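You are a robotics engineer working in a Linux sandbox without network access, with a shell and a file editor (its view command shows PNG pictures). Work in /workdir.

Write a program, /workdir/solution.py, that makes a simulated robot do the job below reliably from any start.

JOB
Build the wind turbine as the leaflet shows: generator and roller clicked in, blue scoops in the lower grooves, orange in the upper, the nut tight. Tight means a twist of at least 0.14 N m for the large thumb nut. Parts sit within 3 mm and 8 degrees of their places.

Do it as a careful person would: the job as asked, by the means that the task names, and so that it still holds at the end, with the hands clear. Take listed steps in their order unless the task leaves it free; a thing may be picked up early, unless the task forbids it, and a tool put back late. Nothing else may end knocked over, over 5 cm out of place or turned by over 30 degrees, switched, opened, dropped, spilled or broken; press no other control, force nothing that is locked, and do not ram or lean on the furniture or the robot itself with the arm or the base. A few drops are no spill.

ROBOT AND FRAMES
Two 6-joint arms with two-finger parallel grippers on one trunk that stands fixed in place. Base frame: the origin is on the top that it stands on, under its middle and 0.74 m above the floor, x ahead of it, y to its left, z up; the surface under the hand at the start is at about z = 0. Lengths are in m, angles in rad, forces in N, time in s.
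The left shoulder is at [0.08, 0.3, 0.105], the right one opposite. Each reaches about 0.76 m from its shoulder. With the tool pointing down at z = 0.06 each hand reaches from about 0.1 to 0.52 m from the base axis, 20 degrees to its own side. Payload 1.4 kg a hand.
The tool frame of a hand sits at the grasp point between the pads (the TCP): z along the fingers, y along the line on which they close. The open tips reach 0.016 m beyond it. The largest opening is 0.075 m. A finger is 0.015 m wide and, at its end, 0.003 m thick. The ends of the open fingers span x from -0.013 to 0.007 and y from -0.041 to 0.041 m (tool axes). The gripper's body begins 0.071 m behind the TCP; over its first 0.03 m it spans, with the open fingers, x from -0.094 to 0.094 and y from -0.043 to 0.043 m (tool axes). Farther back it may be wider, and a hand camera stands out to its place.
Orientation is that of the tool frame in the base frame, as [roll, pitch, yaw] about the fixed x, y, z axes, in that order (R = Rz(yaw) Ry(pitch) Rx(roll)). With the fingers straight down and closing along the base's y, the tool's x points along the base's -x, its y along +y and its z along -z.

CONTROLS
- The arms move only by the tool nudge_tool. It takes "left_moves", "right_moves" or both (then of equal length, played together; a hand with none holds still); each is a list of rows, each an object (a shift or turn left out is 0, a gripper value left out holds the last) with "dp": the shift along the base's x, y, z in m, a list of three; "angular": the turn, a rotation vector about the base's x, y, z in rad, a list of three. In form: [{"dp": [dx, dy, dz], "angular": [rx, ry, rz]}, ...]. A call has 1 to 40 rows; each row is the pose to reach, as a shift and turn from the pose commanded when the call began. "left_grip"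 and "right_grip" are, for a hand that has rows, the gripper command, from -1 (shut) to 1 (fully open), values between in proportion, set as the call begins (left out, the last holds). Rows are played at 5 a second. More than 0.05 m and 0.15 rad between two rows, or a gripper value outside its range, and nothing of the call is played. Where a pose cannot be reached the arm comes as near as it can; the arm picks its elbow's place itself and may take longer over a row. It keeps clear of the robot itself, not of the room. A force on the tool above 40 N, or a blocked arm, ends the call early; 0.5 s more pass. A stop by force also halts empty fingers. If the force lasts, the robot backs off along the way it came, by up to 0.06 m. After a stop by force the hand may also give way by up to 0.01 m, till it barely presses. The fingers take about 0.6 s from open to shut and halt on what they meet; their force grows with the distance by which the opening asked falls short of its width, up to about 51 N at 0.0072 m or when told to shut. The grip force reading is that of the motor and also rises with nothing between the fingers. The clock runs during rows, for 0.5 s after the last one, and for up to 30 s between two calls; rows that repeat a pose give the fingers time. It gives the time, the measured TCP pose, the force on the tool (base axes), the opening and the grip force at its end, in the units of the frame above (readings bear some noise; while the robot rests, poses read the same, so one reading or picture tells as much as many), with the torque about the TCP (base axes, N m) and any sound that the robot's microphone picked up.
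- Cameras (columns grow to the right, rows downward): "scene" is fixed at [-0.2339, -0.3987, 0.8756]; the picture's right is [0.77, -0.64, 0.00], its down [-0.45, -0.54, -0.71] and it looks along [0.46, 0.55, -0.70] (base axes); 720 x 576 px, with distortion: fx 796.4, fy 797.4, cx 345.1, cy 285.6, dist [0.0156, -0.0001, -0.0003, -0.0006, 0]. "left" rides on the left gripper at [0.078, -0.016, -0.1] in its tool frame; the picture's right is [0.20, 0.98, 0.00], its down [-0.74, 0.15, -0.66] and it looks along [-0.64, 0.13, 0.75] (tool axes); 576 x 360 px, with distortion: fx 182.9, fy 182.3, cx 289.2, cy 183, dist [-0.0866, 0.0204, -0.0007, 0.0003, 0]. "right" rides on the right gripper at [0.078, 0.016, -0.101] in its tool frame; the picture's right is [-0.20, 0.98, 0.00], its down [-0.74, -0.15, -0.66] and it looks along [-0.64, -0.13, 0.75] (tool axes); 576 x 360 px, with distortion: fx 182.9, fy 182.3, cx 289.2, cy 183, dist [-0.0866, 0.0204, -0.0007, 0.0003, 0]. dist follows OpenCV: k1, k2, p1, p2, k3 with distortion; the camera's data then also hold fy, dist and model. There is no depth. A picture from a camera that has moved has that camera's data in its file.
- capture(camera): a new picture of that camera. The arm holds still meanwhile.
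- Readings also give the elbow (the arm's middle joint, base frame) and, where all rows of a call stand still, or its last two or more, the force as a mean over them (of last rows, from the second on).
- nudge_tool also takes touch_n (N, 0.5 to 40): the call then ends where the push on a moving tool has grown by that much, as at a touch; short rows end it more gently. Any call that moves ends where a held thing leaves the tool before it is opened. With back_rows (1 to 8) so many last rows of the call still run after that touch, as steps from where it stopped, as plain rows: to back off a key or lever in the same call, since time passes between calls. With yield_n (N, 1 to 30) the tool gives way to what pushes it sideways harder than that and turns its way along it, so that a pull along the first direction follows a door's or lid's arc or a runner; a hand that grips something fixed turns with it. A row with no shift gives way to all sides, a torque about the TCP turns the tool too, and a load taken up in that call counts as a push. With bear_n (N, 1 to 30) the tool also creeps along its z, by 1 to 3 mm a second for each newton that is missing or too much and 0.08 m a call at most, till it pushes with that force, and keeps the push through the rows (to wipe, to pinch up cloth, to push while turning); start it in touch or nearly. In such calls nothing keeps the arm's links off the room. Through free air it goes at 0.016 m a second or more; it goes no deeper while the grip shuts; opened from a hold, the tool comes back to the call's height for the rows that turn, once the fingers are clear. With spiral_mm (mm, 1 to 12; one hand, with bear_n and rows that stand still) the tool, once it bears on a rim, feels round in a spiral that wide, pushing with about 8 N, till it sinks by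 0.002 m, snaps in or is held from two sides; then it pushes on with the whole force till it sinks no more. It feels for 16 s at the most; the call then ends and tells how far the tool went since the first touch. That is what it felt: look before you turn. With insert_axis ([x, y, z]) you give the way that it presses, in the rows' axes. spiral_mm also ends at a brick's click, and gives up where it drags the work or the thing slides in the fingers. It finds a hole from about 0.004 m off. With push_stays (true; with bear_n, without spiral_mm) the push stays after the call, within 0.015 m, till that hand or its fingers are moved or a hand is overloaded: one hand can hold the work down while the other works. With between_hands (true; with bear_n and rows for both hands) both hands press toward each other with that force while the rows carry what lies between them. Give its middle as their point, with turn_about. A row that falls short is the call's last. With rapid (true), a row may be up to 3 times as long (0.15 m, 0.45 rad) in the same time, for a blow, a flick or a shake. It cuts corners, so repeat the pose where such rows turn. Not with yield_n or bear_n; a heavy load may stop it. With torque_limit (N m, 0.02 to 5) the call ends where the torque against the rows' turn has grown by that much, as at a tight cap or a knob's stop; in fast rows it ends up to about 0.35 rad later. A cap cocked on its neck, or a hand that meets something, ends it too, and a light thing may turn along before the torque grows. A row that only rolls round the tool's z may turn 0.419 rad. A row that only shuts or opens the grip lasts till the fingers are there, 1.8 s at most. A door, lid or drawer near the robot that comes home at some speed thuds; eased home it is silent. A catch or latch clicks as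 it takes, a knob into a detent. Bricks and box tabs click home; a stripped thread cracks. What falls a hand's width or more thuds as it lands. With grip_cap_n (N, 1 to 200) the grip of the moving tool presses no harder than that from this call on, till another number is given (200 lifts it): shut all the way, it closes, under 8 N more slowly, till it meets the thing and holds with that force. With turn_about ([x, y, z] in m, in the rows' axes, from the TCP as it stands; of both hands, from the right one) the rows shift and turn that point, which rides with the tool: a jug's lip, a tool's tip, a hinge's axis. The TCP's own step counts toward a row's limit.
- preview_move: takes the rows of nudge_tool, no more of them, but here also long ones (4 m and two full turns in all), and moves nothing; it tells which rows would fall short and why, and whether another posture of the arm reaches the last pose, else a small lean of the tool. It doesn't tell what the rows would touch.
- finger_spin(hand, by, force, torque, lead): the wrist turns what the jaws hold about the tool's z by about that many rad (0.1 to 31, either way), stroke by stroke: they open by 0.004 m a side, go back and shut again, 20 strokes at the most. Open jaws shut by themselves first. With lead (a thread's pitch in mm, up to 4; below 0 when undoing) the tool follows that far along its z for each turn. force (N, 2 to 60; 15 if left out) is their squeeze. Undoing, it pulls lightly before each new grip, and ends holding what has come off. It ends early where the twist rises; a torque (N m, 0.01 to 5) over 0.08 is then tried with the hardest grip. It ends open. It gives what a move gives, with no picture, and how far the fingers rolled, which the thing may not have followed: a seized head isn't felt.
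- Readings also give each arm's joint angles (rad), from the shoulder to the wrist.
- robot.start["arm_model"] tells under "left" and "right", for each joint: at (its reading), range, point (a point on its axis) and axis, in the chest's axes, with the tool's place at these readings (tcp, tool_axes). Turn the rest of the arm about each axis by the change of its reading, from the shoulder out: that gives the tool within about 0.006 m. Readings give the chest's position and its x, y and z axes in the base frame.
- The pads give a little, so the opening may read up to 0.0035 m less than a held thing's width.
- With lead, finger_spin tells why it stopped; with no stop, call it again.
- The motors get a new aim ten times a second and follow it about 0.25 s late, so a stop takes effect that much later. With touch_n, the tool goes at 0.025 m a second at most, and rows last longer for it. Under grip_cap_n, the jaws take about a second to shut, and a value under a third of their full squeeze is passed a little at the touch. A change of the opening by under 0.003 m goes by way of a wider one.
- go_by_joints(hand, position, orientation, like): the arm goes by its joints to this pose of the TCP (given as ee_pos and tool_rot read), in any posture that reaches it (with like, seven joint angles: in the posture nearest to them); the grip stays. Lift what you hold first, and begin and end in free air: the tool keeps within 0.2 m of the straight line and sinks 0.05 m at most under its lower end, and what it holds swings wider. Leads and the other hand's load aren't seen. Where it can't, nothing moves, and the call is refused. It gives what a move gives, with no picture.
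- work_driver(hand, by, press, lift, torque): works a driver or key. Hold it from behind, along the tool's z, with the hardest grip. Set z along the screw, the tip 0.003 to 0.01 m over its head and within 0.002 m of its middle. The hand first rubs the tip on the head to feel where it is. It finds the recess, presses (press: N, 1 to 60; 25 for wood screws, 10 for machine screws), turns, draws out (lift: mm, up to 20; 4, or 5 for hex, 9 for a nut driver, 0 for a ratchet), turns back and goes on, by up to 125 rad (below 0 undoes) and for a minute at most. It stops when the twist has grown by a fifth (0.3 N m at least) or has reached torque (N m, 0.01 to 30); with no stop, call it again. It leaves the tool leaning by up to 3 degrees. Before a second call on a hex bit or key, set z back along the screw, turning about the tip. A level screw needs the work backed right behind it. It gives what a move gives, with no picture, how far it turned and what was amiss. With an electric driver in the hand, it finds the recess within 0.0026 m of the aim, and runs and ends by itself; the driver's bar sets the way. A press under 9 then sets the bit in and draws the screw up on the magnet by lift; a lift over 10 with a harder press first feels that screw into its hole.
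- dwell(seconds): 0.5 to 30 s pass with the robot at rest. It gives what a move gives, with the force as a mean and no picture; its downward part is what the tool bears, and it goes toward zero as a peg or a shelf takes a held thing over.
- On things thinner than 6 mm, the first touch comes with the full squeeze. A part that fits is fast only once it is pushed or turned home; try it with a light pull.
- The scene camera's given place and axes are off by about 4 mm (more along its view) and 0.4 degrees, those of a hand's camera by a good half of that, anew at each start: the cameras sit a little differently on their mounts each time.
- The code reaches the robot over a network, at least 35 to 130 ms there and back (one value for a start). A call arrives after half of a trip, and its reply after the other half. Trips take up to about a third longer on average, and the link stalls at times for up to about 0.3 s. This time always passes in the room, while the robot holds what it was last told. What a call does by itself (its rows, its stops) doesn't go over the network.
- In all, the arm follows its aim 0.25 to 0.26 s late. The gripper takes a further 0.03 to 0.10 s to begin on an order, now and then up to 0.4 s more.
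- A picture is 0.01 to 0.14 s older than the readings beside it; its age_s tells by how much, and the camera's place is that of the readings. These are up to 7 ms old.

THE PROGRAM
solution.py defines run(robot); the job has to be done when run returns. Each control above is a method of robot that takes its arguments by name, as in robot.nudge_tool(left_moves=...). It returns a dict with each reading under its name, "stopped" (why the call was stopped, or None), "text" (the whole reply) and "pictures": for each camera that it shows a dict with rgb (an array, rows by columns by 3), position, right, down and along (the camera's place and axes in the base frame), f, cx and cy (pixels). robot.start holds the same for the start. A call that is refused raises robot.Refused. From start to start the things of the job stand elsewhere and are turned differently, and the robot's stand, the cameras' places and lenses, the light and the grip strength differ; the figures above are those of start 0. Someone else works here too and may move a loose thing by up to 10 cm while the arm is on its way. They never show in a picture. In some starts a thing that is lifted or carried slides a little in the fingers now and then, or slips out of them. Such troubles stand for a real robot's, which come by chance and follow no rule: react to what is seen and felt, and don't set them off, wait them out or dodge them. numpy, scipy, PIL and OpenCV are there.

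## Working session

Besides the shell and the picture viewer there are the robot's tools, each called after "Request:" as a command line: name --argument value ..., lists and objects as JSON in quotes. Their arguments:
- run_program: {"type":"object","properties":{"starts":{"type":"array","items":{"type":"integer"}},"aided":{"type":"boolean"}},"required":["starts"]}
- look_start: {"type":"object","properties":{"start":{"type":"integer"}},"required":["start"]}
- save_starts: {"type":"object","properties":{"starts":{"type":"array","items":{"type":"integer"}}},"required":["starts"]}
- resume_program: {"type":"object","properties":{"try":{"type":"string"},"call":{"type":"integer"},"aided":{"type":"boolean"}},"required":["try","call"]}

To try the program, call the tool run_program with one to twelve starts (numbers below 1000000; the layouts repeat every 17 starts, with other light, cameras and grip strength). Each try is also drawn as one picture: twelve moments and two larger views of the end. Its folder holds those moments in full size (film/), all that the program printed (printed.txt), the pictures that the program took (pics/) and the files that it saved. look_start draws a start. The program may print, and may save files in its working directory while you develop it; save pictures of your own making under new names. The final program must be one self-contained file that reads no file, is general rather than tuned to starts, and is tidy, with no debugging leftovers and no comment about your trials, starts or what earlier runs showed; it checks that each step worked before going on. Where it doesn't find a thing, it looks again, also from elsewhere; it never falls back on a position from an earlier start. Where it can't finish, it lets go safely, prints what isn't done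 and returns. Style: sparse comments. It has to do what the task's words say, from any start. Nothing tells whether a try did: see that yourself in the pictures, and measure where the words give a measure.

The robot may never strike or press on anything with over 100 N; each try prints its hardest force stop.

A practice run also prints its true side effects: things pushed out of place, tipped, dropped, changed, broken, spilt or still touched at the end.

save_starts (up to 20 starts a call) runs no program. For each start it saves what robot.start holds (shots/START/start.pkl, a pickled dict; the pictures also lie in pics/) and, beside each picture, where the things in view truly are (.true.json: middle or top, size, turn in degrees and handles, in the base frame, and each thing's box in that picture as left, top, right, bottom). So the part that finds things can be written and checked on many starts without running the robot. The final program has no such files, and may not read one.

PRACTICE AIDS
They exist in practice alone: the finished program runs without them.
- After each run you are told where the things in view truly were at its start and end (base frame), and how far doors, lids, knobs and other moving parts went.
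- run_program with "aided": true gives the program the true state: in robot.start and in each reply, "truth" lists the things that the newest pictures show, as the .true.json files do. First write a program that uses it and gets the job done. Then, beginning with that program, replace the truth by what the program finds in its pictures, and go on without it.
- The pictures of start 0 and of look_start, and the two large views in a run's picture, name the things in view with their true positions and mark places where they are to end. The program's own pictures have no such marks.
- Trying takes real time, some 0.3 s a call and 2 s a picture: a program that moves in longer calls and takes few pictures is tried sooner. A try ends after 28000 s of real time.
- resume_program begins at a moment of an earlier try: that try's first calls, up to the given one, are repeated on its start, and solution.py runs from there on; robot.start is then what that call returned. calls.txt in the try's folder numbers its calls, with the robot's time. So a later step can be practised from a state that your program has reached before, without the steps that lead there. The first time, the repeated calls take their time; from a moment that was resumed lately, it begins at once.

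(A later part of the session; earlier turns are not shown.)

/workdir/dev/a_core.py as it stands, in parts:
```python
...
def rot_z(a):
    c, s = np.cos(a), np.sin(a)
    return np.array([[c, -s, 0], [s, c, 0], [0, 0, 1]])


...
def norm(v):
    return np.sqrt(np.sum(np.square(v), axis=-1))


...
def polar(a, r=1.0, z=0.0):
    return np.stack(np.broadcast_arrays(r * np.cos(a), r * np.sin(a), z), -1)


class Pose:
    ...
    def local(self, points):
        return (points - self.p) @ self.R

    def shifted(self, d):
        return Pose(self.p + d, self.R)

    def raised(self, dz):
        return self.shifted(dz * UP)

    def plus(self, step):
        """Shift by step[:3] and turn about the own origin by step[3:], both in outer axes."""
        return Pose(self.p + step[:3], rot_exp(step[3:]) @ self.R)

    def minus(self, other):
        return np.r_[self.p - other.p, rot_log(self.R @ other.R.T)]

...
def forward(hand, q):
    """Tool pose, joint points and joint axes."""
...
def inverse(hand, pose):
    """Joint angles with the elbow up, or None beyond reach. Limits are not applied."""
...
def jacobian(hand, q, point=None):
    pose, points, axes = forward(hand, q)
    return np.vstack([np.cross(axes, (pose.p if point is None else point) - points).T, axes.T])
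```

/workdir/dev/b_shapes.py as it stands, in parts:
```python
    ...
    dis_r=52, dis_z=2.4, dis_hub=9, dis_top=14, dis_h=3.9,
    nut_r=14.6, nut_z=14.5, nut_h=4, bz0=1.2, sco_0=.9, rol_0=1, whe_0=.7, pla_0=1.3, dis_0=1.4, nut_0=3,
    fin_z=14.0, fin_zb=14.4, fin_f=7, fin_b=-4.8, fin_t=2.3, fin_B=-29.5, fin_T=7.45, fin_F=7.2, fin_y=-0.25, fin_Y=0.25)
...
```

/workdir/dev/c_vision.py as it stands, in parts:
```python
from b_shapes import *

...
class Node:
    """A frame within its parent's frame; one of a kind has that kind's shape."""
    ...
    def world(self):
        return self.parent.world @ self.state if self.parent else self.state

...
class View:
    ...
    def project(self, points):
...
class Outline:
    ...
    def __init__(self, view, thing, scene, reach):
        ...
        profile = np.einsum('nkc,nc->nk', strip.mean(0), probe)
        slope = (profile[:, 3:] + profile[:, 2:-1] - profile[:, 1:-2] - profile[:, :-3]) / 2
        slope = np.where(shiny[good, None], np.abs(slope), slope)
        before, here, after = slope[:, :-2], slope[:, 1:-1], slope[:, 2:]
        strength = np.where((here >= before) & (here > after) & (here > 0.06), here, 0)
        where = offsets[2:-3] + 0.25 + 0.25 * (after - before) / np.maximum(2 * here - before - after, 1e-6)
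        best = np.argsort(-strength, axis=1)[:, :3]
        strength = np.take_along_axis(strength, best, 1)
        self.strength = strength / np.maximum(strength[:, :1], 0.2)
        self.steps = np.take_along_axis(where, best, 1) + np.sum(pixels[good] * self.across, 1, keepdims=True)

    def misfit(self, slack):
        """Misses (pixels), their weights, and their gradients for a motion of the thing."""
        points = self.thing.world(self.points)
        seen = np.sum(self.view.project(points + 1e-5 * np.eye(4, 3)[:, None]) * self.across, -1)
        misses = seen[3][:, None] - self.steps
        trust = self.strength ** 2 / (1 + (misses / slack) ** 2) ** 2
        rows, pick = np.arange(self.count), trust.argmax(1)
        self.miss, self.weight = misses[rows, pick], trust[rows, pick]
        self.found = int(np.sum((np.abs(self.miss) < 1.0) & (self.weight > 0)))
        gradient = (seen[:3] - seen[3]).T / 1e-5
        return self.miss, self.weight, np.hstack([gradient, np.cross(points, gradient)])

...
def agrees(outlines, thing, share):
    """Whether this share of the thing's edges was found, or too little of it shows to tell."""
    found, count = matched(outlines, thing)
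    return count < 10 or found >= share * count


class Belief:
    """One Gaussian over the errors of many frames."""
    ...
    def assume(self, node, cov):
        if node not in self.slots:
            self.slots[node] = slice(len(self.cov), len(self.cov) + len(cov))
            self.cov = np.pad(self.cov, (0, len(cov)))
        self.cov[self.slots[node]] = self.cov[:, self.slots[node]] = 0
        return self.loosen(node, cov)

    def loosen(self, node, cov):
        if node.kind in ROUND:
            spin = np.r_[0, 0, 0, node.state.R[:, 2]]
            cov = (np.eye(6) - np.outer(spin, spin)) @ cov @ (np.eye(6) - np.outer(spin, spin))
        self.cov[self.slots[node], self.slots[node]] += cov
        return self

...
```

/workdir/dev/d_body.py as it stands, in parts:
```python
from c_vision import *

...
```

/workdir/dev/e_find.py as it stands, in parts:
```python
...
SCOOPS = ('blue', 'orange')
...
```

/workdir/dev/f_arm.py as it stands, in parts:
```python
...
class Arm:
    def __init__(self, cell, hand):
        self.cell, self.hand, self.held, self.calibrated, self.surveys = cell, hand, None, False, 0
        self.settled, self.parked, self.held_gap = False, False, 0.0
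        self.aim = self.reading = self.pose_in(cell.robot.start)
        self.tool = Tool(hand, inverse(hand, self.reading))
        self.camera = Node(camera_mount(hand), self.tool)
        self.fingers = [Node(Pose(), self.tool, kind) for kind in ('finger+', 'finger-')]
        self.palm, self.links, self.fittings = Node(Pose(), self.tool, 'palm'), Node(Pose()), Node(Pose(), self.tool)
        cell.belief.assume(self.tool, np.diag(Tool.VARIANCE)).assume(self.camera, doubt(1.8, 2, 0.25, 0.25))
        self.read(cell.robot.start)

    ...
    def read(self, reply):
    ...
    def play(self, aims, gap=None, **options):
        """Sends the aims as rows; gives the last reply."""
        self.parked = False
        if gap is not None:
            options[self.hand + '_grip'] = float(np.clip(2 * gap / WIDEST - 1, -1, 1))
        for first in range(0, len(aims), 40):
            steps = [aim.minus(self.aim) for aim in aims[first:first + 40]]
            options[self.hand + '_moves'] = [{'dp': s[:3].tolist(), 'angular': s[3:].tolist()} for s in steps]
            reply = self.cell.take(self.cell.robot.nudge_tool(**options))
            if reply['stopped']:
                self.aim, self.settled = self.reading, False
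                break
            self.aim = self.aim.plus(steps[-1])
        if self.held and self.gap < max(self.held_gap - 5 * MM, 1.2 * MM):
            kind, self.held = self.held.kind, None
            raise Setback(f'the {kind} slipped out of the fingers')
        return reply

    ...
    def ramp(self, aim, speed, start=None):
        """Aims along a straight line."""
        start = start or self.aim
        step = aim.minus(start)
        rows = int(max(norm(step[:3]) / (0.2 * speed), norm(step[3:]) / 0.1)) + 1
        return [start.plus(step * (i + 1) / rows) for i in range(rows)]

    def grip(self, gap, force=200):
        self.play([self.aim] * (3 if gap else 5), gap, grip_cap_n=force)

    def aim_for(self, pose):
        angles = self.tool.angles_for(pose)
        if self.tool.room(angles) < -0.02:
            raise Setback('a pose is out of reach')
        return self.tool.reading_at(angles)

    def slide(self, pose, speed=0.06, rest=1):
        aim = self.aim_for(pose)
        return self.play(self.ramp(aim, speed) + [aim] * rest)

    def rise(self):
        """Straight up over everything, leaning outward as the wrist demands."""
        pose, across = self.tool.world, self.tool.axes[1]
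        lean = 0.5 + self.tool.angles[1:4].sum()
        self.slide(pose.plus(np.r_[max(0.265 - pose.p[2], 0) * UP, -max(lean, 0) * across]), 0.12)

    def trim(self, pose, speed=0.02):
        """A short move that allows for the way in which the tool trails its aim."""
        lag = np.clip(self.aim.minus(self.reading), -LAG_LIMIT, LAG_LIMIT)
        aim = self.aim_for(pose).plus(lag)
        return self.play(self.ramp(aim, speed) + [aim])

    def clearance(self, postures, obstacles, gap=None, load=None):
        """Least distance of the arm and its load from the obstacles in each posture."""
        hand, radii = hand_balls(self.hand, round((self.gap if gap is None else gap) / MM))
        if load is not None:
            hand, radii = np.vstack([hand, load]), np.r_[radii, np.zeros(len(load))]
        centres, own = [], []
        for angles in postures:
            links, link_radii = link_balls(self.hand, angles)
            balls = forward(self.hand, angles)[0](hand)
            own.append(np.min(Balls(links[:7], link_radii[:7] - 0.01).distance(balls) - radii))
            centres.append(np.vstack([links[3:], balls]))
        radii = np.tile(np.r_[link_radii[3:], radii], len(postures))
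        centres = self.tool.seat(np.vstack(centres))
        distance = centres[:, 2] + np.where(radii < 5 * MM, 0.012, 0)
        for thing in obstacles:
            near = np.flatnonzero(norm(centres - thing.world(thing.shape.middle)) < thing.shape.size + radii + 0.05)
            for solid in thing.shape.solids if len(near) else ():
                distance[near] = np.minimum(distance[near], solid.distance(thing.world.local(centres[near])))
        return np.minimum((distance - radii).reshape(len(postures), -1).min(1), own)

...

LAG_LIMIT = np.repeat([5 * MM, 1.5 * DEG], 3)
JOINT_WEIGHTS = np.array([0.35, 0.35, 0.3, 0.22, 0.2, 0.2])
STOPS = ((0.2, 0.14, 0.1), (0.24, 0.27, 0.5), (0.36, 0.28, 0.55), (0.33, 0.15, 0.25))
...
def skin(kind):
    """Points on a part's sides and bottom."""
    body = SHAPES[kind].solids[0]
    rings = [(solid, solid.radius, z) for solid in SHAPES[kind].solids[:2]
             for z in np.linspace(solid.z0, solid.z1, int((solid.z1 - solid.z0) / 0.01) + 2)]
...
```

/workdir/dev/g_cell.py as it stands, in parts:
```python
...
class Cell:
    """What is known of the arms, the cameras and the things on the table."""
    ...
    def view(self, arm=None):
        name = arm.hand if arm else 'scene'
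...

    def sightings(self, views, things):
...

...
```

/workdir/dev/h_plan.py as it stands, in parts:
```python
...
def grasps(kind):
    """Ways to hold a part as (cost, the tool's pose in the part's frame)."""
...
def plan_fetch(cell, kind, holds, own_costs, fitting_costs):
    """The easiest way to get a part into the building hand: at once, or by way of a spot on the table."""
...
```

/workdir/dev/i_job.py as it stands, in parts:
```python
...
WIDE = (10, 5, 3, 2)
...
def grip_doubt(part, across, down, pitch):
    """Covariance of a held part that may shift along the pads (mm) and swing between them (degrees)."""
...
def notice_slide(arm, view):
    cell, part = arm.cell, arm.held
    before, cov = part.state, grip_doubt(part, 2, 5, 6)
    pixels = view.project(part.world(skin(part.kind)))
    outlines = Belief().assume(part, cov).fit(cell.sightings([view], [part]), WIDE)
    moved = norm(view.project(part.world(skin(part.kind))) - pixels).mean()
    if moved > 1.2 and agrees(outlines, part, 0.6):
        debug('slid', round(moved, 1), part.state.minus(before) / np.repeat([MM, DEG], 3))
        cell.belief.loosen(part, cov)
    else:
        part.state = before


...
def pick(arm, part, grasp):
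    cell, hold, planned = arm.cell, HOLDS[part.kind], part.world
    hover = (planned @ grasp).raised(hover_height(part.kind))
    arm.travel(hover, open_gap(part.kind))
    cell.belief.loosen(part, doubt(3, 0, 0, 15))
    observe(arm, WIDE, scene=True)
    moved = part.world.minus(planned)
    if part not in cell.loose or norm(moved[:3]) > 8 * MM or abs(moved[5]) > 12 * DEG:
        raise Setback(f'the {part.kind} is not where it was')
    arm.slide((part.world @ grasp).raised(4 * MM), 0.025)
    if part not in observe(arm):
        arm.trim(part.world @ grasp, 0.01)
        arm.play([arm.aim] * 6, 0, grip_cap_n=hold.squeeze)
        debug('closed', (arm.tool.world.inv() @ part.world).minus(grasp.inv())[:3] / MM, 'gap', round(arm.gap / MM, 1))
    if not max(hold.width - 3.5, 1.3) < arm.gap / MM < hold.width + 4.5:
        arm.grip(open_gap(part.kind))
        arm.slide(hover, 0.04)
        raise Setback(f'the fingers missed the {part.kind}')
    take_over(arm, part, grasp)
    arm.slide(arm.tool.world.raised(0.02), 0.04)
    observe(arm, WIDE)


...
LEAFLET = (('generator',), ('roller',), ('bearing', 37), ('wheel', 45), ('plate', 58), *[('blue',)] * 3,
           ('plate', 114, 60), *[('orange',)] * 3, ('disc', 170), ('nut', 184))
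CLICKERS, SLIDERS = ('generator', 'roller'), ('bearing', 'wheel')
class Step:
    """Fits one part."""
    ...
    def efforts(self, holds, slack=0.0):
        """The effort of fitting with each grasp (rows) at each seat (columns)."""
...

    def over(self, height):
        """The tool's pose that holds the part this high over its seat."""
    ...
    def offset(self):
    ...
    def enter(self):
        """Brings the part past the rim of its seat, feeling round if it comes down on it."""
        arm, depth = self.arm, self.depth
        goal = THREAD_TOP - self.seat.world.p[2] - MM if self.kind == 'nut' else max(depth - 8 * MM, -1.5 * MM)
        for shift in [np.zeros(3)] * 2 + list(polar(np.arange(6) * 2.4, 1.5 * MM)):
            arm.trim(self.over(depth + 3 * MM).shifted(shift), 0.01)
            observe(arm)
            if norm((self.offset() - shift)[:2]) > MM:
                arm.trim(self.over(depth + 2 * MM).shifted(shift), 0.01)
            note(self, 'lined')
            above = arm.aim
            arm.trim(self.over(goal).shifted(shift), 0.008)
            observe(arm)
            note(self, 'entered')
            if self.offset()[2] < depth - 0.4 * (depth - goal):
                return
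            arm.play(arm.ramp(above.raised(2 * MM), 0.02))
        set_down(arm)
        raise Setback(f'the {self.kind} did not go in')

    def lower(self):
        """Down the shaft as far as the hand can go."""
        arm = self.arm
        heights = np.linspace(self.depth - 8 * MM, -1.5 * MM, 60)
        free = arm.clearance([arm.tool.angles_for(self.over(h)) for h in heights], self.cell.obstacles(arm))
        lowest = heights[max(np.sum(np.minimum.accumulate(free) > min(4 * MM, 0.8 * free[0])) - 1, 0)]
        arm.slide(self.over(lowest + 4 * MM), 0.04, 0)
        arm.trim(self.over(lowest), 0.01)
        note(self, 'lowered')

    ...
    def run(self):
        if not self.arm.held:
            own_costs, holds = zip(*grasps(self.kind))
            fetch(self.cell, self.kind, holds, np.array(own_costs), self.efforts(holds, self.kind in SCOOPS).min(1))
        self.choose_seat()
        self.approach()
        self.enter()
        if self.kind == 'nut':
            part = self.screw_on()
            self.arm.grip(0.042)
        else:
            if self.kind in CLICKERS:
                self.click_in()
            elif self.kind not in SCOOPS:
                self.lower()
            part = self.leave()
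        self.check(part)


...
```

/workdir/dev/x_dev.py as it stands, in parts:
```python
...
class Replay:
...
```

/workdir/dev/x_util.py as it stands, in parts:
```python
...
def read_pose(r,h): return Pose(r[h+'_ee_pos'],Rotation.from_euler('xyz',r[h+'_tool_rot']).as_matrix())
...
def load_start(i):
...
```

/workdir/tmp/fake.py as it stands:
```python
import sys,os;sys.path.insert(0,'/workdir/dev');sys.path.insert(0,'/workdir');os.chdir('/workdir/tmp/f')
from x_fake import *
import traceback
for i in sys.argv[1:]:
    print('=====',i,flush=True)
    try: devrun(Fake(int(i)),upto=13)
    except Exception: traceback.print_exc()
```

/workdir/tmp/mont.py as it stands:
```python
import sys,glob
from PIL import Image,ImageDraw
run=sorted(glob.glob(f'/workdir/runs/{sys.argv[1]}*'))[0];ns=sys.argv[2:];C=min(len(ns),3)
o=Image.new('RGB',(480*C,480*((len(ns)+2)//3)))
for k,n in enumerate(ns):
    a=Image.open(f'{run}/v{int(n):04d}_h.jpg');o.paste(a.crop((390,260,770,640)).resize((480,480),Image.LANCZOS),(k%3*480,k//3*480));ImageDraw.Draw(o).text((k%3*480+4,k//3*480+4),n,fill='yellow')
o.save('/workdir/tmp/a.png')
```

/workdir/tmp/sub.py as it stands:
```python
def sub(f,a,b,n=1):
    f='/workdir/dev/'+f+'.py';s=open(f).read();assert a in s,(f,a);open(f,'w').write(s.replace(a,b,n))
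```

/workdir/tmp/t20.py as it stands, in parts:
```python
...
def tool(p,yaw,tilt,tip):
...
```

```bash
cd /workdir; grep -v '^SAVED\|^real\|found\|^closed\|^let go\|ODD' runs/028_start0/printed.txt | head -84 | cut -c1-150; grep -c ODD runs/028_start0/printed.txt; grep -o ' [a-z]*(\| baseNone' <(grep ODD runs/028_start0/printed.txt) | sort | uniq -c
```

```text
plan generator 7.2 left [ 311. -184.] tilt 35 arc 12 spot [ 207. -104.    0.]
slid 3.1 [-1.3  -0.02 -1.95  0.15  2.87 -0.1 ]
plan generator 2.9 left [ 207. -106.] tilt 10 arc -168 spot None
Trying again: the generator sat badly in the fingers.
plan generator 2.5 left [266. 375.] tilt 0 arc -168 spot None
[69] generator lined off -0.6 0.8 5.8 | err 0.3 -0.2 0.3 | foot 21 tilt 1 (0.1) | F 4.3 -3.4 2.1
[71] generator entered off -0.4 1 4.8 | err 0.6 0 -0.7 | foot 21 tilt 1 (0.1) | F 0.8 -1.5 13.4
[75] generator lined off 0.3 0.1 7.6 | err 0.3 0.2 0 | foot 23 tilt 2 (0.1) | F 0.8 -0.5 1.3
[77] generator entered off -1.6 1.7 5 | err 0.3 -0.3 -0.5 | foot 21 tilt 2 (0.1) | F 5.4 -3.8 15.7
[81] generator lined off -1.8 1.7 7 | err 0.4 -0.5 0.5 | foot 22 tilt 2 (0.9) | F -3.9 3 -1.1
[83] generator entered off -0.6 1.1 4.9 | err 0.5 0.1 -0.6 | foot 21 tilt 2 (0.4) | F 4.9 -3.3 14.5
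[86] generator lined off -0.4 0.7 7.5 | err -0.4 -0.3 0 | foot 23 tilt 2 (0.2) | F -1.8 1.7 -1.8
[88] generator entered off -2.3 2.1 5.4 | err 0.7 0.1 -0.1 | foot 21 tilt 2 (0.2) | F 6.1 -4.4 12.3
[92] generator lined off -0.2 -1.1 7.3 | err 0.8 -0.2 -0.2 | foot 23 tilt 2 (0.4) | F -5.2 4 0.5
  [93 t148.1] heard: snap
[94] generator entered off 0.3 -0.7 -0.1 | err 0.2 0.2 -0.6 | foot 16 tilt 1 (0.1) | F 6.6 -2.6 5.5
[94] generator pressed off 0.3 -0.7 -0.1 | err 0.2 0.2 -0.6 | foot 16 tilt 1 (0.1) | F 6.6 -2.6 5.5
[99] done generator est -0.1 -35.2 16.4 lean -0 -0.1 | err -0.1 -0.2 -0.1 | z 16 51 yaw -28.0 tilt 0
plan roller 2.4 left [157. -13.] tilt 10 arc -156 spot None
[115] roller lined off 0.6 0.4 12.4 | err 0.4 0.1 -0.1 | foot 55 tilt 0 (0.4) | F 0.2 -0.3 2.6
[117] roller entered off 0.1 0.1 0.4 | err 0.1 -0.2 -0.2 | foot 43 tilt 0 (0.1) | F 0.5 -1.4 2.4
  [118 t184.3] heard: snap
[118] roller pressed off 0.2 0.1 -0.7 | err 0.1 -0.2 -0.3 | foot 42 tilt 0 (0.1) | F 1.6 -1.9 5.1
[123] done roller est 0 -35.4 42.8 lean -0.1 -0.1 | err 0 -0.4 0.7 | z 42 54 yaw -76.0 tilt 0
plan bearing 1.6 left [448. -52.] tilt 45 arc 60 spot None
slid 4.9 [ -3.28   0.61  -1.99   0.31 -12.35   0.12]
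slid 4.7 [-0.92  0.58 -3.64  0.84 12.89 -0.85]
[140] bearing lined off -3.4 1.5 157.8 | err -3.3 1.5 8.9 | foot 185 tilt 5 (1.6) | F 5.5 -0.6 3.6
slid 11.0 [ -4.31  -0.15  -7.66  -0.4  -14.86   0.27]
[142] bearing entered off -6.3 4.1 157 | err -7.2 4.6 16.9 | foot 176 tilt 4 (15.9) | F 4.9 -0.2 3.5
slid 2.4 [-0.43  0.49  3.2   0.5  12.67 -0.44]
[146] bearing lined off -4.1 2.1 152.8 | err -4 2.1 15.9 | foot 174 tilt 2 (2.2) | F 3.9 0 3.8
slid 1.6 [-0.52 -0.06  1.33  0.04  9.25 -0.02]
[148] bearing entered off -2.4 2.3 146.1 | err -1.7 1.9 14 | foot 168 tilt 3 (12.3) | F 3.3 1.3 3.7
[150] bearing lowered off -4.1 3.1 58.4 | err -4.1 3.1 12.4 | foot 81 tilt 8 (1.4) | F -9.5 5.5 14.3
[154] done bearing est 0.1 0.2 37.1 lean -0.1 0.1 | err 0.1 0.2 0.1 | z 37 45 yaw 89.0 tilt 0
plan wheel 1.5 left [207. 463.] tilt 45 arc 168 spot None
[170] wheel lined off -0.6 -0.1 152.4 | err 0.4 -0.1 -0.1 | foot 197 tilt 0 (0.1) | F 3.7 -1.4 3.7
[172] wheel entered off 0.2 -0.4 142.5 | err 0.2 -0.4 -0 | foot 187 tilt 0 (0.2) | F 3.6 -3.8 3.5
[174] wheel lowered off 0.4 0.6 44 | err 0.4 0.6 -0.5 | foot 89 tilt 0 (0.2) | F 0.4 -0.3 2.4
[178] done wheel est 0.1 -0.1 45.1 lean 0.2 0 | err 0.1 -0.1 0.6 | z 45 58 yaw 64.0 tilt 0
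plan plate 2.0 left [478. 125.] tilt 42 arc -60 spot None
[194] plate lined off -0.2 0.3 139.9 | err -0.2 0.2 -0.1 | foot 197 tilt 1 (0.2) | F 2.6 -1.1 2.8
[196] plate entered off -0.2 0.1 129.2 | err -0.2 0 0.2 | foot 187 tilt 1 (0.2) | F 4.4 -1.7 3.1
[198] plate lowered off 0.1 1.2 -1 | err 0.2 1 -1 | foot 57 tilt 1 (0.3) | F -0.3 -0.3 6.3
[202] done plate est 0 0 56.8 lean -0.3 0.3 | err -0.1 0.2 -1.2 | z 58 114 yaw -90.0 tilt 0
plan blue 3.0 left [220.   8.] tilt 30 arc -44 spot None
slid 1.4 [-0.74  0.15 -0.22 -2.7  -0.23  0.1 ]
[219] blue lined off 0.4 -0.8 8.3 | err -0.2 -0.2 0.1 | foot 68 tilt 0 (0.5) | F 1.7 0 2.8
[221] blue entered off -0.4 -0.9 0.1 | err -0 0.7 -0.1 | foot 60 tilt 1 (0.7) | F 2.8 0.3 7.5
[225] done blue est -26.1 14.7 60.8 lean -0.1 0.6 | err 0.4 0.1 -0.2 | z 61 113 yaw 150.0 tilt 0
plan blue 4.6 left [121. 185.] tilt 0 arc 36 spot None
slid 2.5 [ 0.27  1.44  0.36  1.02  0.26 -1.09]
[243] blue lined off -0.2 -0.1 7.9 | err 0.2 0.4 -1 | foot 68 tilt 1 (0.5) | F 6.9 -0.9 1.5
[245] blue entered off 0.4 -0.4 -0.4 | err 0.7 -0 -0.3 | foot 60 tilt 0 (0.6) | F 6.5 -1.1 4.3
[249] done blue est 26.4 14.2 60.2 lean -0.2 -0.3 | err 0.8 -0.1 -0.8 | z 61 113 yaw 29.0 tilt 0
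plan blue 5.7 left [499.  -9.] tilt 40 arc -37 spot None
slid 1.3 [-0.77  0.26  0.07  0.89  1.62  2.96]
[266] blue lined off 2.3 -2.5 9.6 | err 0.1 0.1 -0.4 | foot 70 tilt 1 (0.7) | F -5.1 5.7 -2.9
[268] blue entered off -0.5 1.6 -0.2 | err 0.4 0.6 -0.3 | foot 60 tilt 1 (0.6) | F 2.9 -6 6.1
[272] done blue est -1.7 -29.6 60.9 lean -0.7 -0.8 | err -1 -0.3 0 | z 61 113 yaw -93.0 tilt 0
plan plate 1.7 left [351. 285.] tilt 37 arc -15 spot None
slid 1.3 [-0.81 -0.35  1.61  0.14  1.58 -0.08]
[289] plate lined off 0.6 0.1 82.5 | err 1.6 -0.8 0.6 | foot 195 tilt 1 (0.2) | F 3.3 -2 4.4
[291] plate entered off 0 -1.3 72.8 | err 1 -1.1 -0.2 | foot 185 tilt 1 (0.4) | F 3.8 -1.5 4.3
[293] plate lowered off 0.7 -1.5 35.8 | err 0.7 -1.4 -0.2 | foot 149 tilt 1 (0.1) | F 5.1 -2 3.1
[297] done plate est 0.1 -0.1 113.5 lean -0.3 0.1 | err -0 -0.1 -0.4 | z 114 170 yaw -151.0 tilt 0
plan orange 2.0 left [297. -69.] tilt 30 arc -44 spot None
slid 1.7 [-0.63 -0.2  -0.46 -1.53  1.07  1.19]
[313] orange lined off 0.4 -0.2 7.9 | err -0.3 0.2 0.3 | foot 124 tilt 0 (0.3) | F 1.1 -3.5 2.8
[315] orange entered off 0.3 -0.1 0.1 | err -0.5 0.2 0.4 | foot 116 tilt 1 (0.4) | F 1.5 -3 7.5
[319] done orange est -26.2 -15.1 117.2 lean 0.6 -0 | err -0.6 -0 0.1 | z 117 169 yaw -152.0 tilt 0
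plan orange 2.2 left [213. 114.] tilt 30 arc -31 spot None
Trying again: the orange is not where it was.
plan orange 2.2 left [213. 114.] tilt 30 arc -31 spot None
slid 2.5 [-3.21 -0.29  1.42 -1.24 -0.25 -5.87]
[340] orange lined off 0.3 -0.8 8.1 | err 0.7 -0.9 0.7 | foot 124 tilt 0 (0.5) | F 0.5 -1.4 -0.3
[342] orange entered off 0.7 -0.8 0.2 | err 0.1 -0.7 -0.3 | foot 116 tilt 1 (0.8) | F -5.6 1.5 -3.3
[346] done orange est 26.3 -15.9 117 lean 0.3 -0.2 | err 0.1 -0.3 0 | z 117 169 yaw -30.0 tilt 0
plan orange 3.4 left [196.  55.] tilt 30 arc 31 spot None
slid 2.2 [-2.41  0.48  0.84  1.76  0.22  6.96]
[363] orange lined off 0.1 0.5 6.1 | err -0.2 -0.7 0.5 | foot 122 tilt 0 (0.3) | F 1.9 0.3 2.2
slid 1.6 [ 2.19 -0.56  0.04  1.13  2.56  0.57]
[365] orange entered off -1.9 1.6 -1.2 | err -1.2 0.7 -0.5 | foot 116 tilt 0 (2.9) | F 2.4 -0.3 7
16
     16  (
      8  blue(
      3  generator(
      1  orange(
      7  plate(
      2  roller(
```

```bash
cd /workdir && grep '=====\|Trying\|STOPPED\|Error\|spot \[\|stays' tmp/o0 | uniq -c | cut -c1-130
```

```text
      1 ===== 3
      1 plan generator 11.1 right [ 482. -264.] tilt 35 arc 84 spot [176. -19.   0.]
      1 plan generator 11.0 right [ 482. -263.] tilt 35 arc 84 spot [176. -19.   0.]
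      5 Trying again: there is no way to grasp the blue.
      1 STOPPED there is no way to grasp the blue
      1 ===== 4
      1 plan blue 7.6 left [ 328. -173.] tilt 30 arc 29 spot [164. -86.   0.]
      1 plan blue 9.2 left [405. -94.] tilt 30 arc -1 spot [301. 235.   0.]
      1 Trying again: the blue did not go in.
      5 Trying again: no orange is in sight.
      1 STOPPED no orange is in sight
      1 ===== 5
      1 plan roller 7.4 left [498. -77.] tilt 35 arc 48 spot [379. 184.   0.]
      5 Trying again: there is no way to grasp the blue.
      1 STOPPED there is no way to grasp the blue
      1 ===== 6
```

```bash
cd /workdir && ls runs/028_start0/v01[2-4]*_h.jpg | tr '\n' ' ' && cat > tmp/t30.py <<'EOF'
import sys,os;sys.path.insert(0,'/workdir/dev');os.chdir('/workdir/tmp/f')
from x_dev import *
def series(run,h='left'):
    r=Replay(run);aim=read_pose(r.start,h);out=[];q0=inverse(h,aim);t=0
    for n,name,k,rep in r.log:
        if name=='go_by_joints' and k['hand']==h: aim=Pose(k['position'],Rotation.from_euler('xyz',k['orientation']).as_matrix());q0=inverse(h,read_pose(rep,h))
        if name!='nudge_tool' or h+'_moves' not in k: continue
        aims=[aim]+[aim.plus(np.r_[m['dp'],m['angular']]) for m in k[h+'_moves']];P=read_pose(rep,h);q=inverse(h,P)
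        aim=P if rep['stopped'] else aims[-1]
        if not rep['stopped']: out.append(dict(n=n,c=np.array([inverse(h,a) for a in aims]),q0=q0,q=q,F=rep[h+'_contact_force'],dt=rep['time']-t))
        q0=q;t=rep['time']
    return out
if __name__=='__main__':
    S=[s for s in series('028_start0') if s['n']<410 and s['F'][2]<7]
    im=np.full((700,1200,3),255,np.uint8)
    for j in range(6):
        ox,oy=200+400*(j%3),175+350*(j//3);cv2.line(im,(ox-195,oy),(ox+195,oy),(0,0,0));cv2.line(im,(ox,oy-170),(ox,oy+170),(0,0,0))
        for v in (-10,10): cv2.line(im,(ox-195,oy+9*v),(ox+195,oy+9*v),(200,200,200))
        cv2.line(im,(ox-54,oy+162),(ox+54,oy-162),(200,200,200))
        for s in S:
            l=(s['c'][0]-s['q0'])[j]*1e3
            for d in np.diff(s['c'][:,j])*1e3: l=np.clip(l+d,-62,62) if len(s['c'])<12 else np.clip(l+d,-14,14)
            cv2.circle(im,(int(ox+3*l+np.random.randn()*2*(abs(l) in(14,62))),int(oy-9e3*(s['c'][-1]-s['q'])[j])),2,(255,0,0) if len(s['c'])>=12 else (0,0,255) if np.ptp(s['c'],0).max()>0 else (0,160,0),-1)
    cv2.imwrite('/workdir/tmp/b.png',im)
EOF
python3 tmp/t30.py && python3 tmp/mont.py 028 $(ls runs/028_start0/v01[2-4]*_h.jpg | sed 's/.*v0//;s/_h.jpg//' | sed -n 3,8p) && echo ok
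```

```text
runs/028_start0/v0123_h.jpg runs/028_start0/v0127_h.jpg runs/028_start0/v0129_h.jpg runs/028_start0/v0133_h.jpg runs/028_start0/v0136_h.jpg runs/028_start0/v0139_h.jpg runs/028_start0/v0142_h.jpg runs/028_start0/v0145_h.jpg runs/028_start0/v0148_h.jpg ok
```

View /workdir/tmp/a.png

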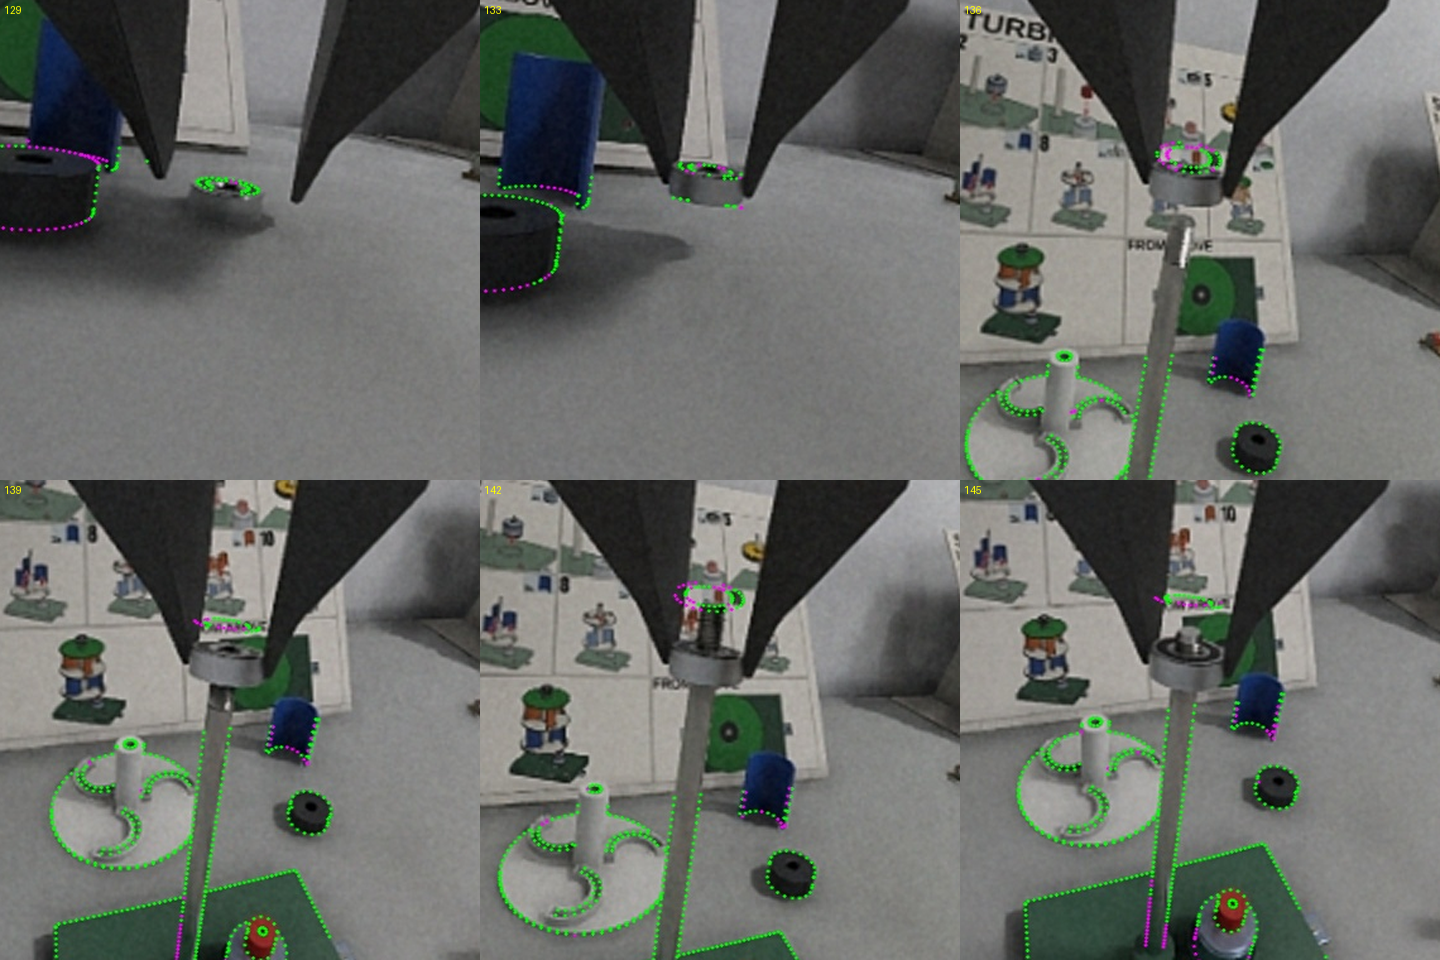

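View /workdir/tmp/b.png

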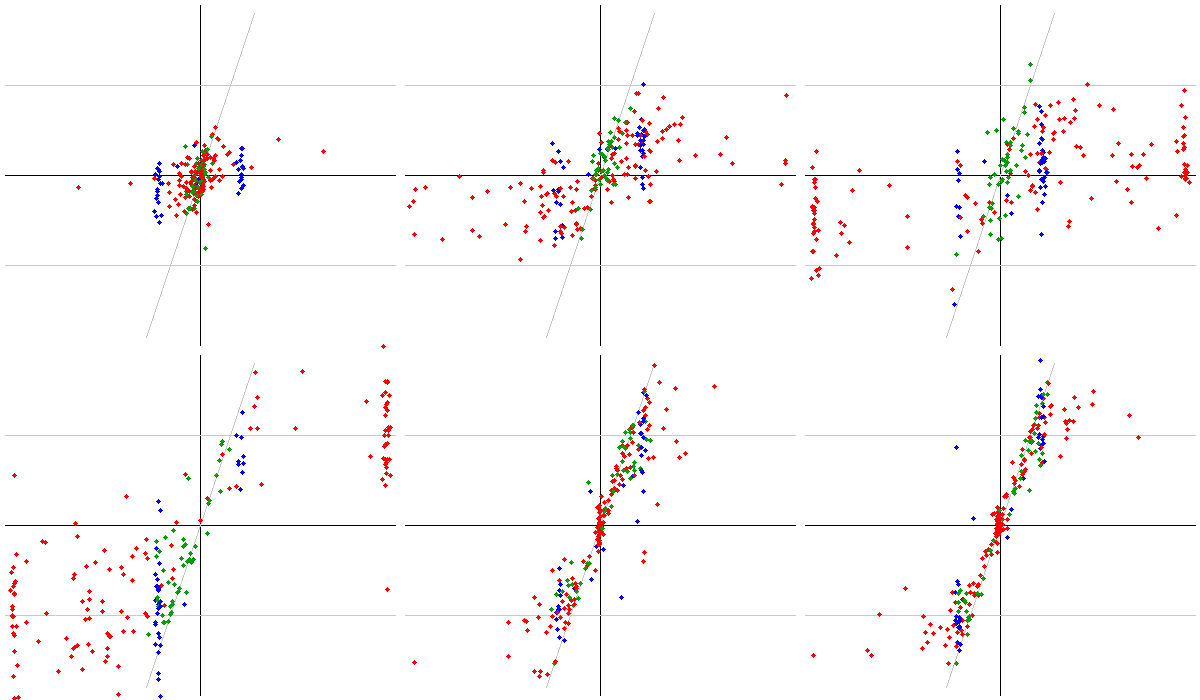

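```bash
cd /workdir && cat > tmp/t31.py <<'EOF'
import sys;sys.path.insert(0,'/workdir/tmp')
from t30 import *
from scipy.optimize import least_squares
def pred(s,p):
    b,o,rel,soft=p.reshape(4,6);l=(s['c'][0]-s['q0'])*1e3-o
    for d in np.diff(s['c'],axis=0)*1e3:
        x=l+d;l=x/(1+np.abs(x/b)**np.abs(soft))**(1/np.abs(soft))
    return s['c'][-1]-(l*rel+o)*1e-3
for run in ('028_start0','024_start1'):
    S=[s for s in series(run) if s['n']<410 and s['F'][2]<6];S=[s for s in S if len(s['c'])<12 and np.ptp(s['c'],0).max()>0]
    p0=np.r_[2,4,4,10,11,11,np.zeros(6),np.ones(6),np.full(6,6)]
    p=least_squares(lambda p:np.r_[np.concatenate([(pred(s,p)-s['q'])*1e3 for s in S]),.3*(p-p0)],p0,loss='soft_l1',f_scale=3,max_nfev=30).x
    print(run,len(S));print(p.reshape(4,6))
    for name,f in (('const',lambda s:s['c'][-1]-(s['c'][0]-s['q0'])),('none',lambda s:s['c'][-1]),('play',lambda s:pred(s,p))):
      for sel in (lambda s:True,lambda s:np.abs(s['c'][-1]-s['c'][0]).max()<.035):
        E=np.array([f(s)-s['q'] for s in S if sel(s)]);C=np.array([rot_z(-s['q'][0])@(jacobian('left',s['q'])@(f(s)-s['q']))[:3] for s in S if sel(s)])
        print(name,len(E),np.sqrt((E**2).mean(0))*1e3,np.sqrt((C**2).mean(0))*1e3,np.median(np.abs(C),0)*1e3*1.48)
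    print(np.corrcoef(E.T)[1:4,1:4])
EOF
python3 tmp/t31.py; cat runs/028_start0/calls.txt | head -0; grep '=====\|Trying\|STOPPED\|Error\|spot \[\|stays' tmp/o0 | uniq -c | cut -c1-130 | tail -n +16
```

```text
028_start0 134
[[ 2.93  7.98  6.34 20.15 15.54 14.47]
 [ 0.01 -0.09 -1.19  0.41 -0.39  0.09]
 [ 0.55  0.47  0.87  0.56  0.86  0.88]
 [ 5.69  7.47  1.69  6.09  8.09 11.86]]
const 134 [ 2.44  4.8   6.57 13.58  5.79  6.12] [1.98 0.79 2.09] [1.25 0.57 1.6 ]
const 52 [1.89 3.54 4.91 5.8  3.66 3.41] [0.83 0.52 1.24] [0.56 0.38 0.79]
none 134 [ 1.89  4.07  4.89 11.7   8.25  8.46] [1.9  1.08 1.58] [1.92 1.08 1.61]
none 52 [ 1.8   4.01  4.66 10.01  9.45  9.94] [1.54 1.29 1.22] [1.83 1.33 0.92]
play 134 [1.58 2.66 3.5  6.33 2.99 1.66] [1.26 0.55 0.8 ] [0.75 0.51 0.62]
play 52 [1.47 2.63 3.63 4.56 2.68 1.61] [0.82 0.43 0.61] [0.82 0.5  0.49]
[[ 1.   -0.74  0.47]
 [-0.74  1.   -0.67]
 [ 0.47 -0.67  1.  ]]
024_start1 65
[[18.    4.45  4.51 17.38 14.31 14.83]
 [ 2.8   0.61  0.08 -6.75 -3.13 -1.83]
 [ 0.49  0.83  0.7   0.74  0.85  0.83]
 [10.77  6.58  6.69  2.34 11.7   8.77]]
const 65 [ 2.5   4.3   5.33 11.14  5.65  7.82] [1.71 0.8  1.77] [1.3  0.87 1.55]
const 22 [1.84 1.97 3.44 5.99 3.08 3.03] [1.24 0.58 0.92] [0.61 0.78 1.03]
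none 65 [ 4.76  4.53  5.16 13.54  8.42  8.53] [2.51 1.4  1.33] [3.29 1.53 1.59]
none 22 [ 4.    4.52  4.22 14.98 10.52  9.58] [3.11 1.48 0.9 ] [4.66 1.53 0.71]
play 65 [3.17 3.22 4.26 4.47 2.61 2.76] [0.8  0.8  0.81] [0.83 0.86 0.67]
play 22 [1.99 2.56 3.88 4.41 2.45 2.42] [0.79 0.62 0.61] [0.7  0.78 0.62]
[[ 1.   -0.81  0.46]
 [-0.81  1.   -0.64]
 [ 0.46 -0.64  1.  ]]
      1 ===== 6
```

```bash
cd /workdir && pgrep -fa fake.py; tail -3 tmp/o0; pkill -f fake.py; PYTHONPATH=tmp python3 - <<'EOF'
from sub import sub
s=open('/workdir/dev/f_arm.py').read()
i=s.index('    def slide(');j=s.index('    def rise(');k=s.index('    def trim(');l=s.index('    def clearance(')
s=s[:i]+'''    def lag(self):
        return inverse(self.hand, self.aim) - self.tool.q

    def slide(self, pose, speed=0.06):
        """A straight move. Each joint's aim leads by the slack that friction takes up."""
        goal, lag = inverse(self.hand, self.aim_for(pose)), np.clip(self.lag(), -1.6 * self.slack, 1.6 * self.slack)
        way = np.tanh((goal - self.tool.q) / 0.002)
        lead = lag + (self.slack * way - lag * np.abs(way)) * np.where(lag * np.sign(way) > self.slack / 2, 0.4, 1)
        start, aim = (forward(self.hand, angles + lead)[0] for angles in (self.tool.q, goal))
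        return self.play(self.ramp(aim, speed, start) + [aim])

'''+s[j:k]+s[l:]
s=s.replace("LAG_LIMIT = np.repeat([5 * MM, 1.5 * DEG], 3)\n","")
open('/workdir/dev/f_arm.py','w').write(s)
sub('f_arm',"False, False, 0.0\n","False, False, 0.0\n        self.slack = np.array([2, 3.7, 4.5, 10, 11.5, 11.5]) * 1e-3\n")
sub('f_arm',"        if gap is not None:\n            self.grip(gap)","        self.slack += 0.1 * (np.abs(self.lag()) - self.slack) * (np.abs(path[-1] - path[-2]) > 0.05)\n        if gap is not None:\n            self.grip(gap)")
s=open('/workdir/dev/i_job.py').read().replace('arm.trim(','arm.slide(').replace(', 0.04, 0)',', 0.04)');open('/workdir/dev/i_job.py','w').write(s)
sub('i_job',"[np.zeros(3)] * 2 + list(polar(np.arange(6) * 2.4, 1.5 * MM))","polar(np.arange(9) * 2.4, np.maximum(np.arange(9) - 2, 0) ** 0.5 * 0.6 * MM)")
sub('i_job','''            if norm((self.offset() - shift)[:2]) > MM:
                arm.slide(self.over(depth + 2 * MM).shifted(shift), 0.01)
''','''            for height in np.array([2.6, 2.2, 1.8]) * MM:
                if norm((self.offset() - shift)[:2]) > 0.6 * MM:
                    arm.slide(self.over(depth + height).shifted(shift), 0.01)
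''')
sub('i_job',"            above = arm.aim\n","")
sub('i_job',"arm.play(arm.ramp(above.raised(2 * MM), 0.02))","arm.slide(arm.tool.world.raised(7 * MM), 0.02)")
sub('i_job',"self.efforts(holds, self.kind in SCOOPS)","self.efforts(holds, self.kind in SCOOPS + CLICKERS)")
sub('b_shapes',"nut_r=14.6, nut_z=14.5","nut_r=14.7, nut_z=15")
sub('b_shapes',"nut_0=3","nut_0=1")
sub('c_vision',"        self.strength = strength / np.maximum(strength[:, :1], 0.2)\n","        self.contrast, self.strength = strength, strength / np.maximum(strength[:, :1], 0.2)\n")
sub('c_vision',"        gradient = (seen[:3]","        self.evidence = np.sum(np.minimum(self.contrast[rows, pick], 0.3) / (1 + (self.miss / 0.8) ** 4))\n        gradient = (seen[:3]")
sub('i_job','''    cell, part = arm.cell, arm.held
    before, cov = part.state, grip_doubt(part, 2, 5, 6)
    pixels = view.project(part.world(skin(part.kind)))
    outlines = Belief().assume(part, cov).fit(cell.sightings([view], [part]), WIDE)
    moved = norm(view.project(part.world(skin(part.kind))) - pixels).mean()
    if moved > 1.2 and agrees(outlines, part, 0.6):
        debug('slid', round(moved, 1), part.state.minus(before) / np.repeat([MM, DEG], 3))
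        cell.belief.loosen(part, cov)
    else:
        part.state = before
''','''    """Moves the held part in the hand if its edges show much better somewhere else."""
    part, before, cov = arm.held, arm.held.state, grip_doubt(arm.held, 2, 4, 5)

    def refit(drop, cov, reaches):
        part.state = before.shifted(-drop * arm.tool.world.R[2])
        outlines = Belief().assume(part, cov).fit(arm.cell.sightings([view], [part]), reaches)
        return sum(o.evidence for o in outlines), agrees(outlines, part, 0.6), part.state

    least = refit(0, cov / 400, (2,))[0]
    evidence, fits, state = max((refit(drop * MM, cov, (5, 3, 2)) for drop in (0, 3, 6)), key=lambda result: result[0])
    part.state = before
    if fits and evidence > 1.3 * least + 1:
        debug('slid', round(least, 1), round(evidence, 1), arm.tool.world.R @ state.minus(before)[:3] / MM, state.minus(before)[3:] / DEG)
        part.state = state
        arm.cell.belief.loosen(part, cov)
''')
EOF
cat > tmp/t32.py <<'EOF'
import sys,os;sys.path.insert(0,'/workdir/dev');os.chdir('/workdir/tmp/f')
from x_fake import *
np.set_printoptions(precision=1)
def mk(i):
    d,parts,base=load_start(i);r=type('R',(),dict(start=d));cell=Cell(r);cell.base=base;cell.loose=parts
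    SHAPES['other kit'].solids[0].clearings=[base.world.local(p.world.p)[:2] for p in parts]
    cell.fixtures.append(Node(Pose(), base, 'leaflets'));cell.bounds = [Node(Pose(), base, kind) for kind in ('wall', 'other kit')]
    return cell
if __name__=='__main__':
  for i in map(int,sys.argv[1:]):
    cell=mk(i);out=[];t0=time.time()
    for step in LEAFLET:
        st=Step(cell,*step);k=st.kind;own,holds=zip(*grasps(k));E=st.efforts(holds,k in SCOOPS+CLICKERS);part=Node(Pose(),None,k);best=E.min(0).argmin()
        if any(p.kind==k for p in cell.loose):
            try:
                p=plan_fetch(cell,k,holds,np.array(own),E.min(1));part=p.part;out.append(f'{k[:3]} {p.cost:.1f}'+(p.arm.hand[0].upper() if p.spot else ''))
                if not p.spot: best=st.efforts([p.grasp])[0].argmin()
            except Setback: part=[p for p in cell.loose if p.kind==k][0];out.append(f'{k[:3]} NONE fit{E.min():.1f} {(part.world.p[:2]*1e3).round()} {part.world.yaw/DEG:.0f}')
            cell.loose.remove(part)
        else: out.append(f'{k[:3]} -{E.min():.1f}')
        part.state,part.parent=st.seats[best].state,st.seats[best].parent;cell.fitted.append(part)
    print(i,', '.join(out),round(time.time()-t0),flush=True)
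EOF
(python3 tmp/t32.py 0 1 2 3 4 5 6 7 > tmp/o0 2>&1 & python3 tmp/t32.py 8 9 10 11 12 13 14 15 16 > tmp/o1 2>&1; wait); cat tmp/o0 tmp/o1
```

```text
  [5] found disc [229. 496.] (-1.3 -2.4 0)
  [5] found blue [460. -90.] (-1 -1.5 0 0.1)
  [5] found blue [ 405. -180.] (-0.6 -2.3 -0 -6.5)
0 gen 9.0L, rol 4.0, bea 1.7, whe 1.5, pla 2.0, blu 3.0, blu 4.0, blu 5.5, pla 1.6, ora 2.0, ora 2.1, ora 3.4, dis 2.5, nut 1.8 3
1 gen 4.8, rol 4.1, bea 1.9, whe 1.3, pla 2.1, blu 2.5, blu 2.9, blu 3.4, pla 1.8, ora 1.6, ora 2.5, ora 2.6, dis 2.5, nut 1.8 2
2 gen 4.8, rol 4.1, bea 1.6, whe 1.3, pla 2.0, blu 2.8, blu 2.9, blu 3.6, pla 2.2, ora 1.9, ora 2.1, ora 2.7, dis 2.5, nut 1.7 2
3 gen 13.3R, rol 4.0, bea 2.2, whe 1.5, pla 2.1, blu 2.9, blu 4.2, blu NONE fitinf [ 96. 132.] 177, pla 1.6, ora 1.8, ora 3.1, ora 9.8R, dis 2.7, nut 1.8 3
4 gen 4.7, rol 4.5, bea 1.6, whe 1.6, pla 2.1, blu 3.4, blu 7.6L, blu 9.2L, pla 1.8, ora 1.9, ora 2.1, ora NONE fit0.7 [ 550. -211.] 49, dis 2.6, nut 3.0 3
5 gen 4.9, rol 9.0L, bea 2.1, whe 1.3, pla 1.9, blu 2.4, blu 4.2, blu NONE fitinf [ 285. -126.] -90, pla 1.6, ora 1.7, ora 1.8, ora 2.0, dis 2.6, nut 2.6 2
6 gen 5.3, rol 5.1, bea 1.5, whe 1.2, pla 2.0, blu 3.0, blu 3.1, blu 3.4, pla 1.5, ora 1.8, ora 2.2, ora 3.5, dis 2.6, nut 2.8 2
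7 gen 6.2, rol 7.2, bea 1.6, whe 1.7, pla 2.0, blu 2.6, blu 4.4, blu 8.0L, pla 1.6, ora 1.6, ora 3.5, ora 7.7L, dis 2.5, nut 1.8 2
8 gen 5.0, rol 6.1, bea 1.5, whe 1.7, pla 2.0, blu 2.8, blu 3.8, blu 4.7, pla 1.8, ora 2.7, ora 8.3L, ora 10.0R, dis 2.4, nut 1.7 2
9 gen 4.8, rol 12.0R, bea 1.6, whe 1.4, pla 2.0, blu 2.5, blu 8.5L, blu NONE fitinf [ 371. -165.] -88, pla 1.7, ora 1.9, ora 2.7, ora 9.4R, dis 2.6, nut 1.8 4
10 gen 5.1, rol 8.7L, bea 1.9, whe 1.7, pla 2.1, blu 2.6, blu 6.8L, blu 7.4L, pla 1.6, ora 2.3, ora 3.1, ora 3.1, dis 2.5, nut 3.4 3
11 gen 4.9, rol 4.0, bea 1.6, whe 1.2, pla 2.2, blu 3.0, blu 3.1, blu 4.3, pla 1.7, ora 2.2, ora 3.9, ora 8.4L, dis 2.4, nut 2.0 2
12 gen 4.9, rol 4.3, bea 1.9, whe 1.7, pla 2.0, blu 2.7, blu 3.0, blu 4.3, pla 1.7, ora 1.7, ora 2.4, ora 7.9L, dis 2.4, nut 1.8 2
13 gen 4.7, rol 4.3, bea 1.7, whe 11.4R, pla 2.1, blu 3.2, blu 3.3, blu 7.6L, pla 1.7, ora 2.0, ora 2.5, ora 8.5L, dis 2.4, nut 2.2 2
14 gen 4.7, rol 4.1, bea 1.7, whe 1.6, pla 2.0, blu 2.7, blu 3.1, blu 7.5L, pla 1.6, ora 1.9, ora 2.9, ora 3.8, dis 2.6, nut 1.9 2
15 gen 5.1, rol 4.2, bea 1.7, whe 1.5, pla 2.0, blu 3.2, blu 3.2, blu NONE fit1.8 [623.  13.] -102, pla 1.9, ora 2.0, ora 2.5, ora 5.0, dis 2.6, nut 1.7 2
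16 gen 5.0, rol 4.5, bea 1.9, whe 1.1, pla 1.9, blu 2.7, blu 3.3, blu NONE fitinf [435. 317.] 8, pla 1.7, ora 1.9, ora 3.9, ora 6.2L, dis 2.3, nut 1.8 3
```

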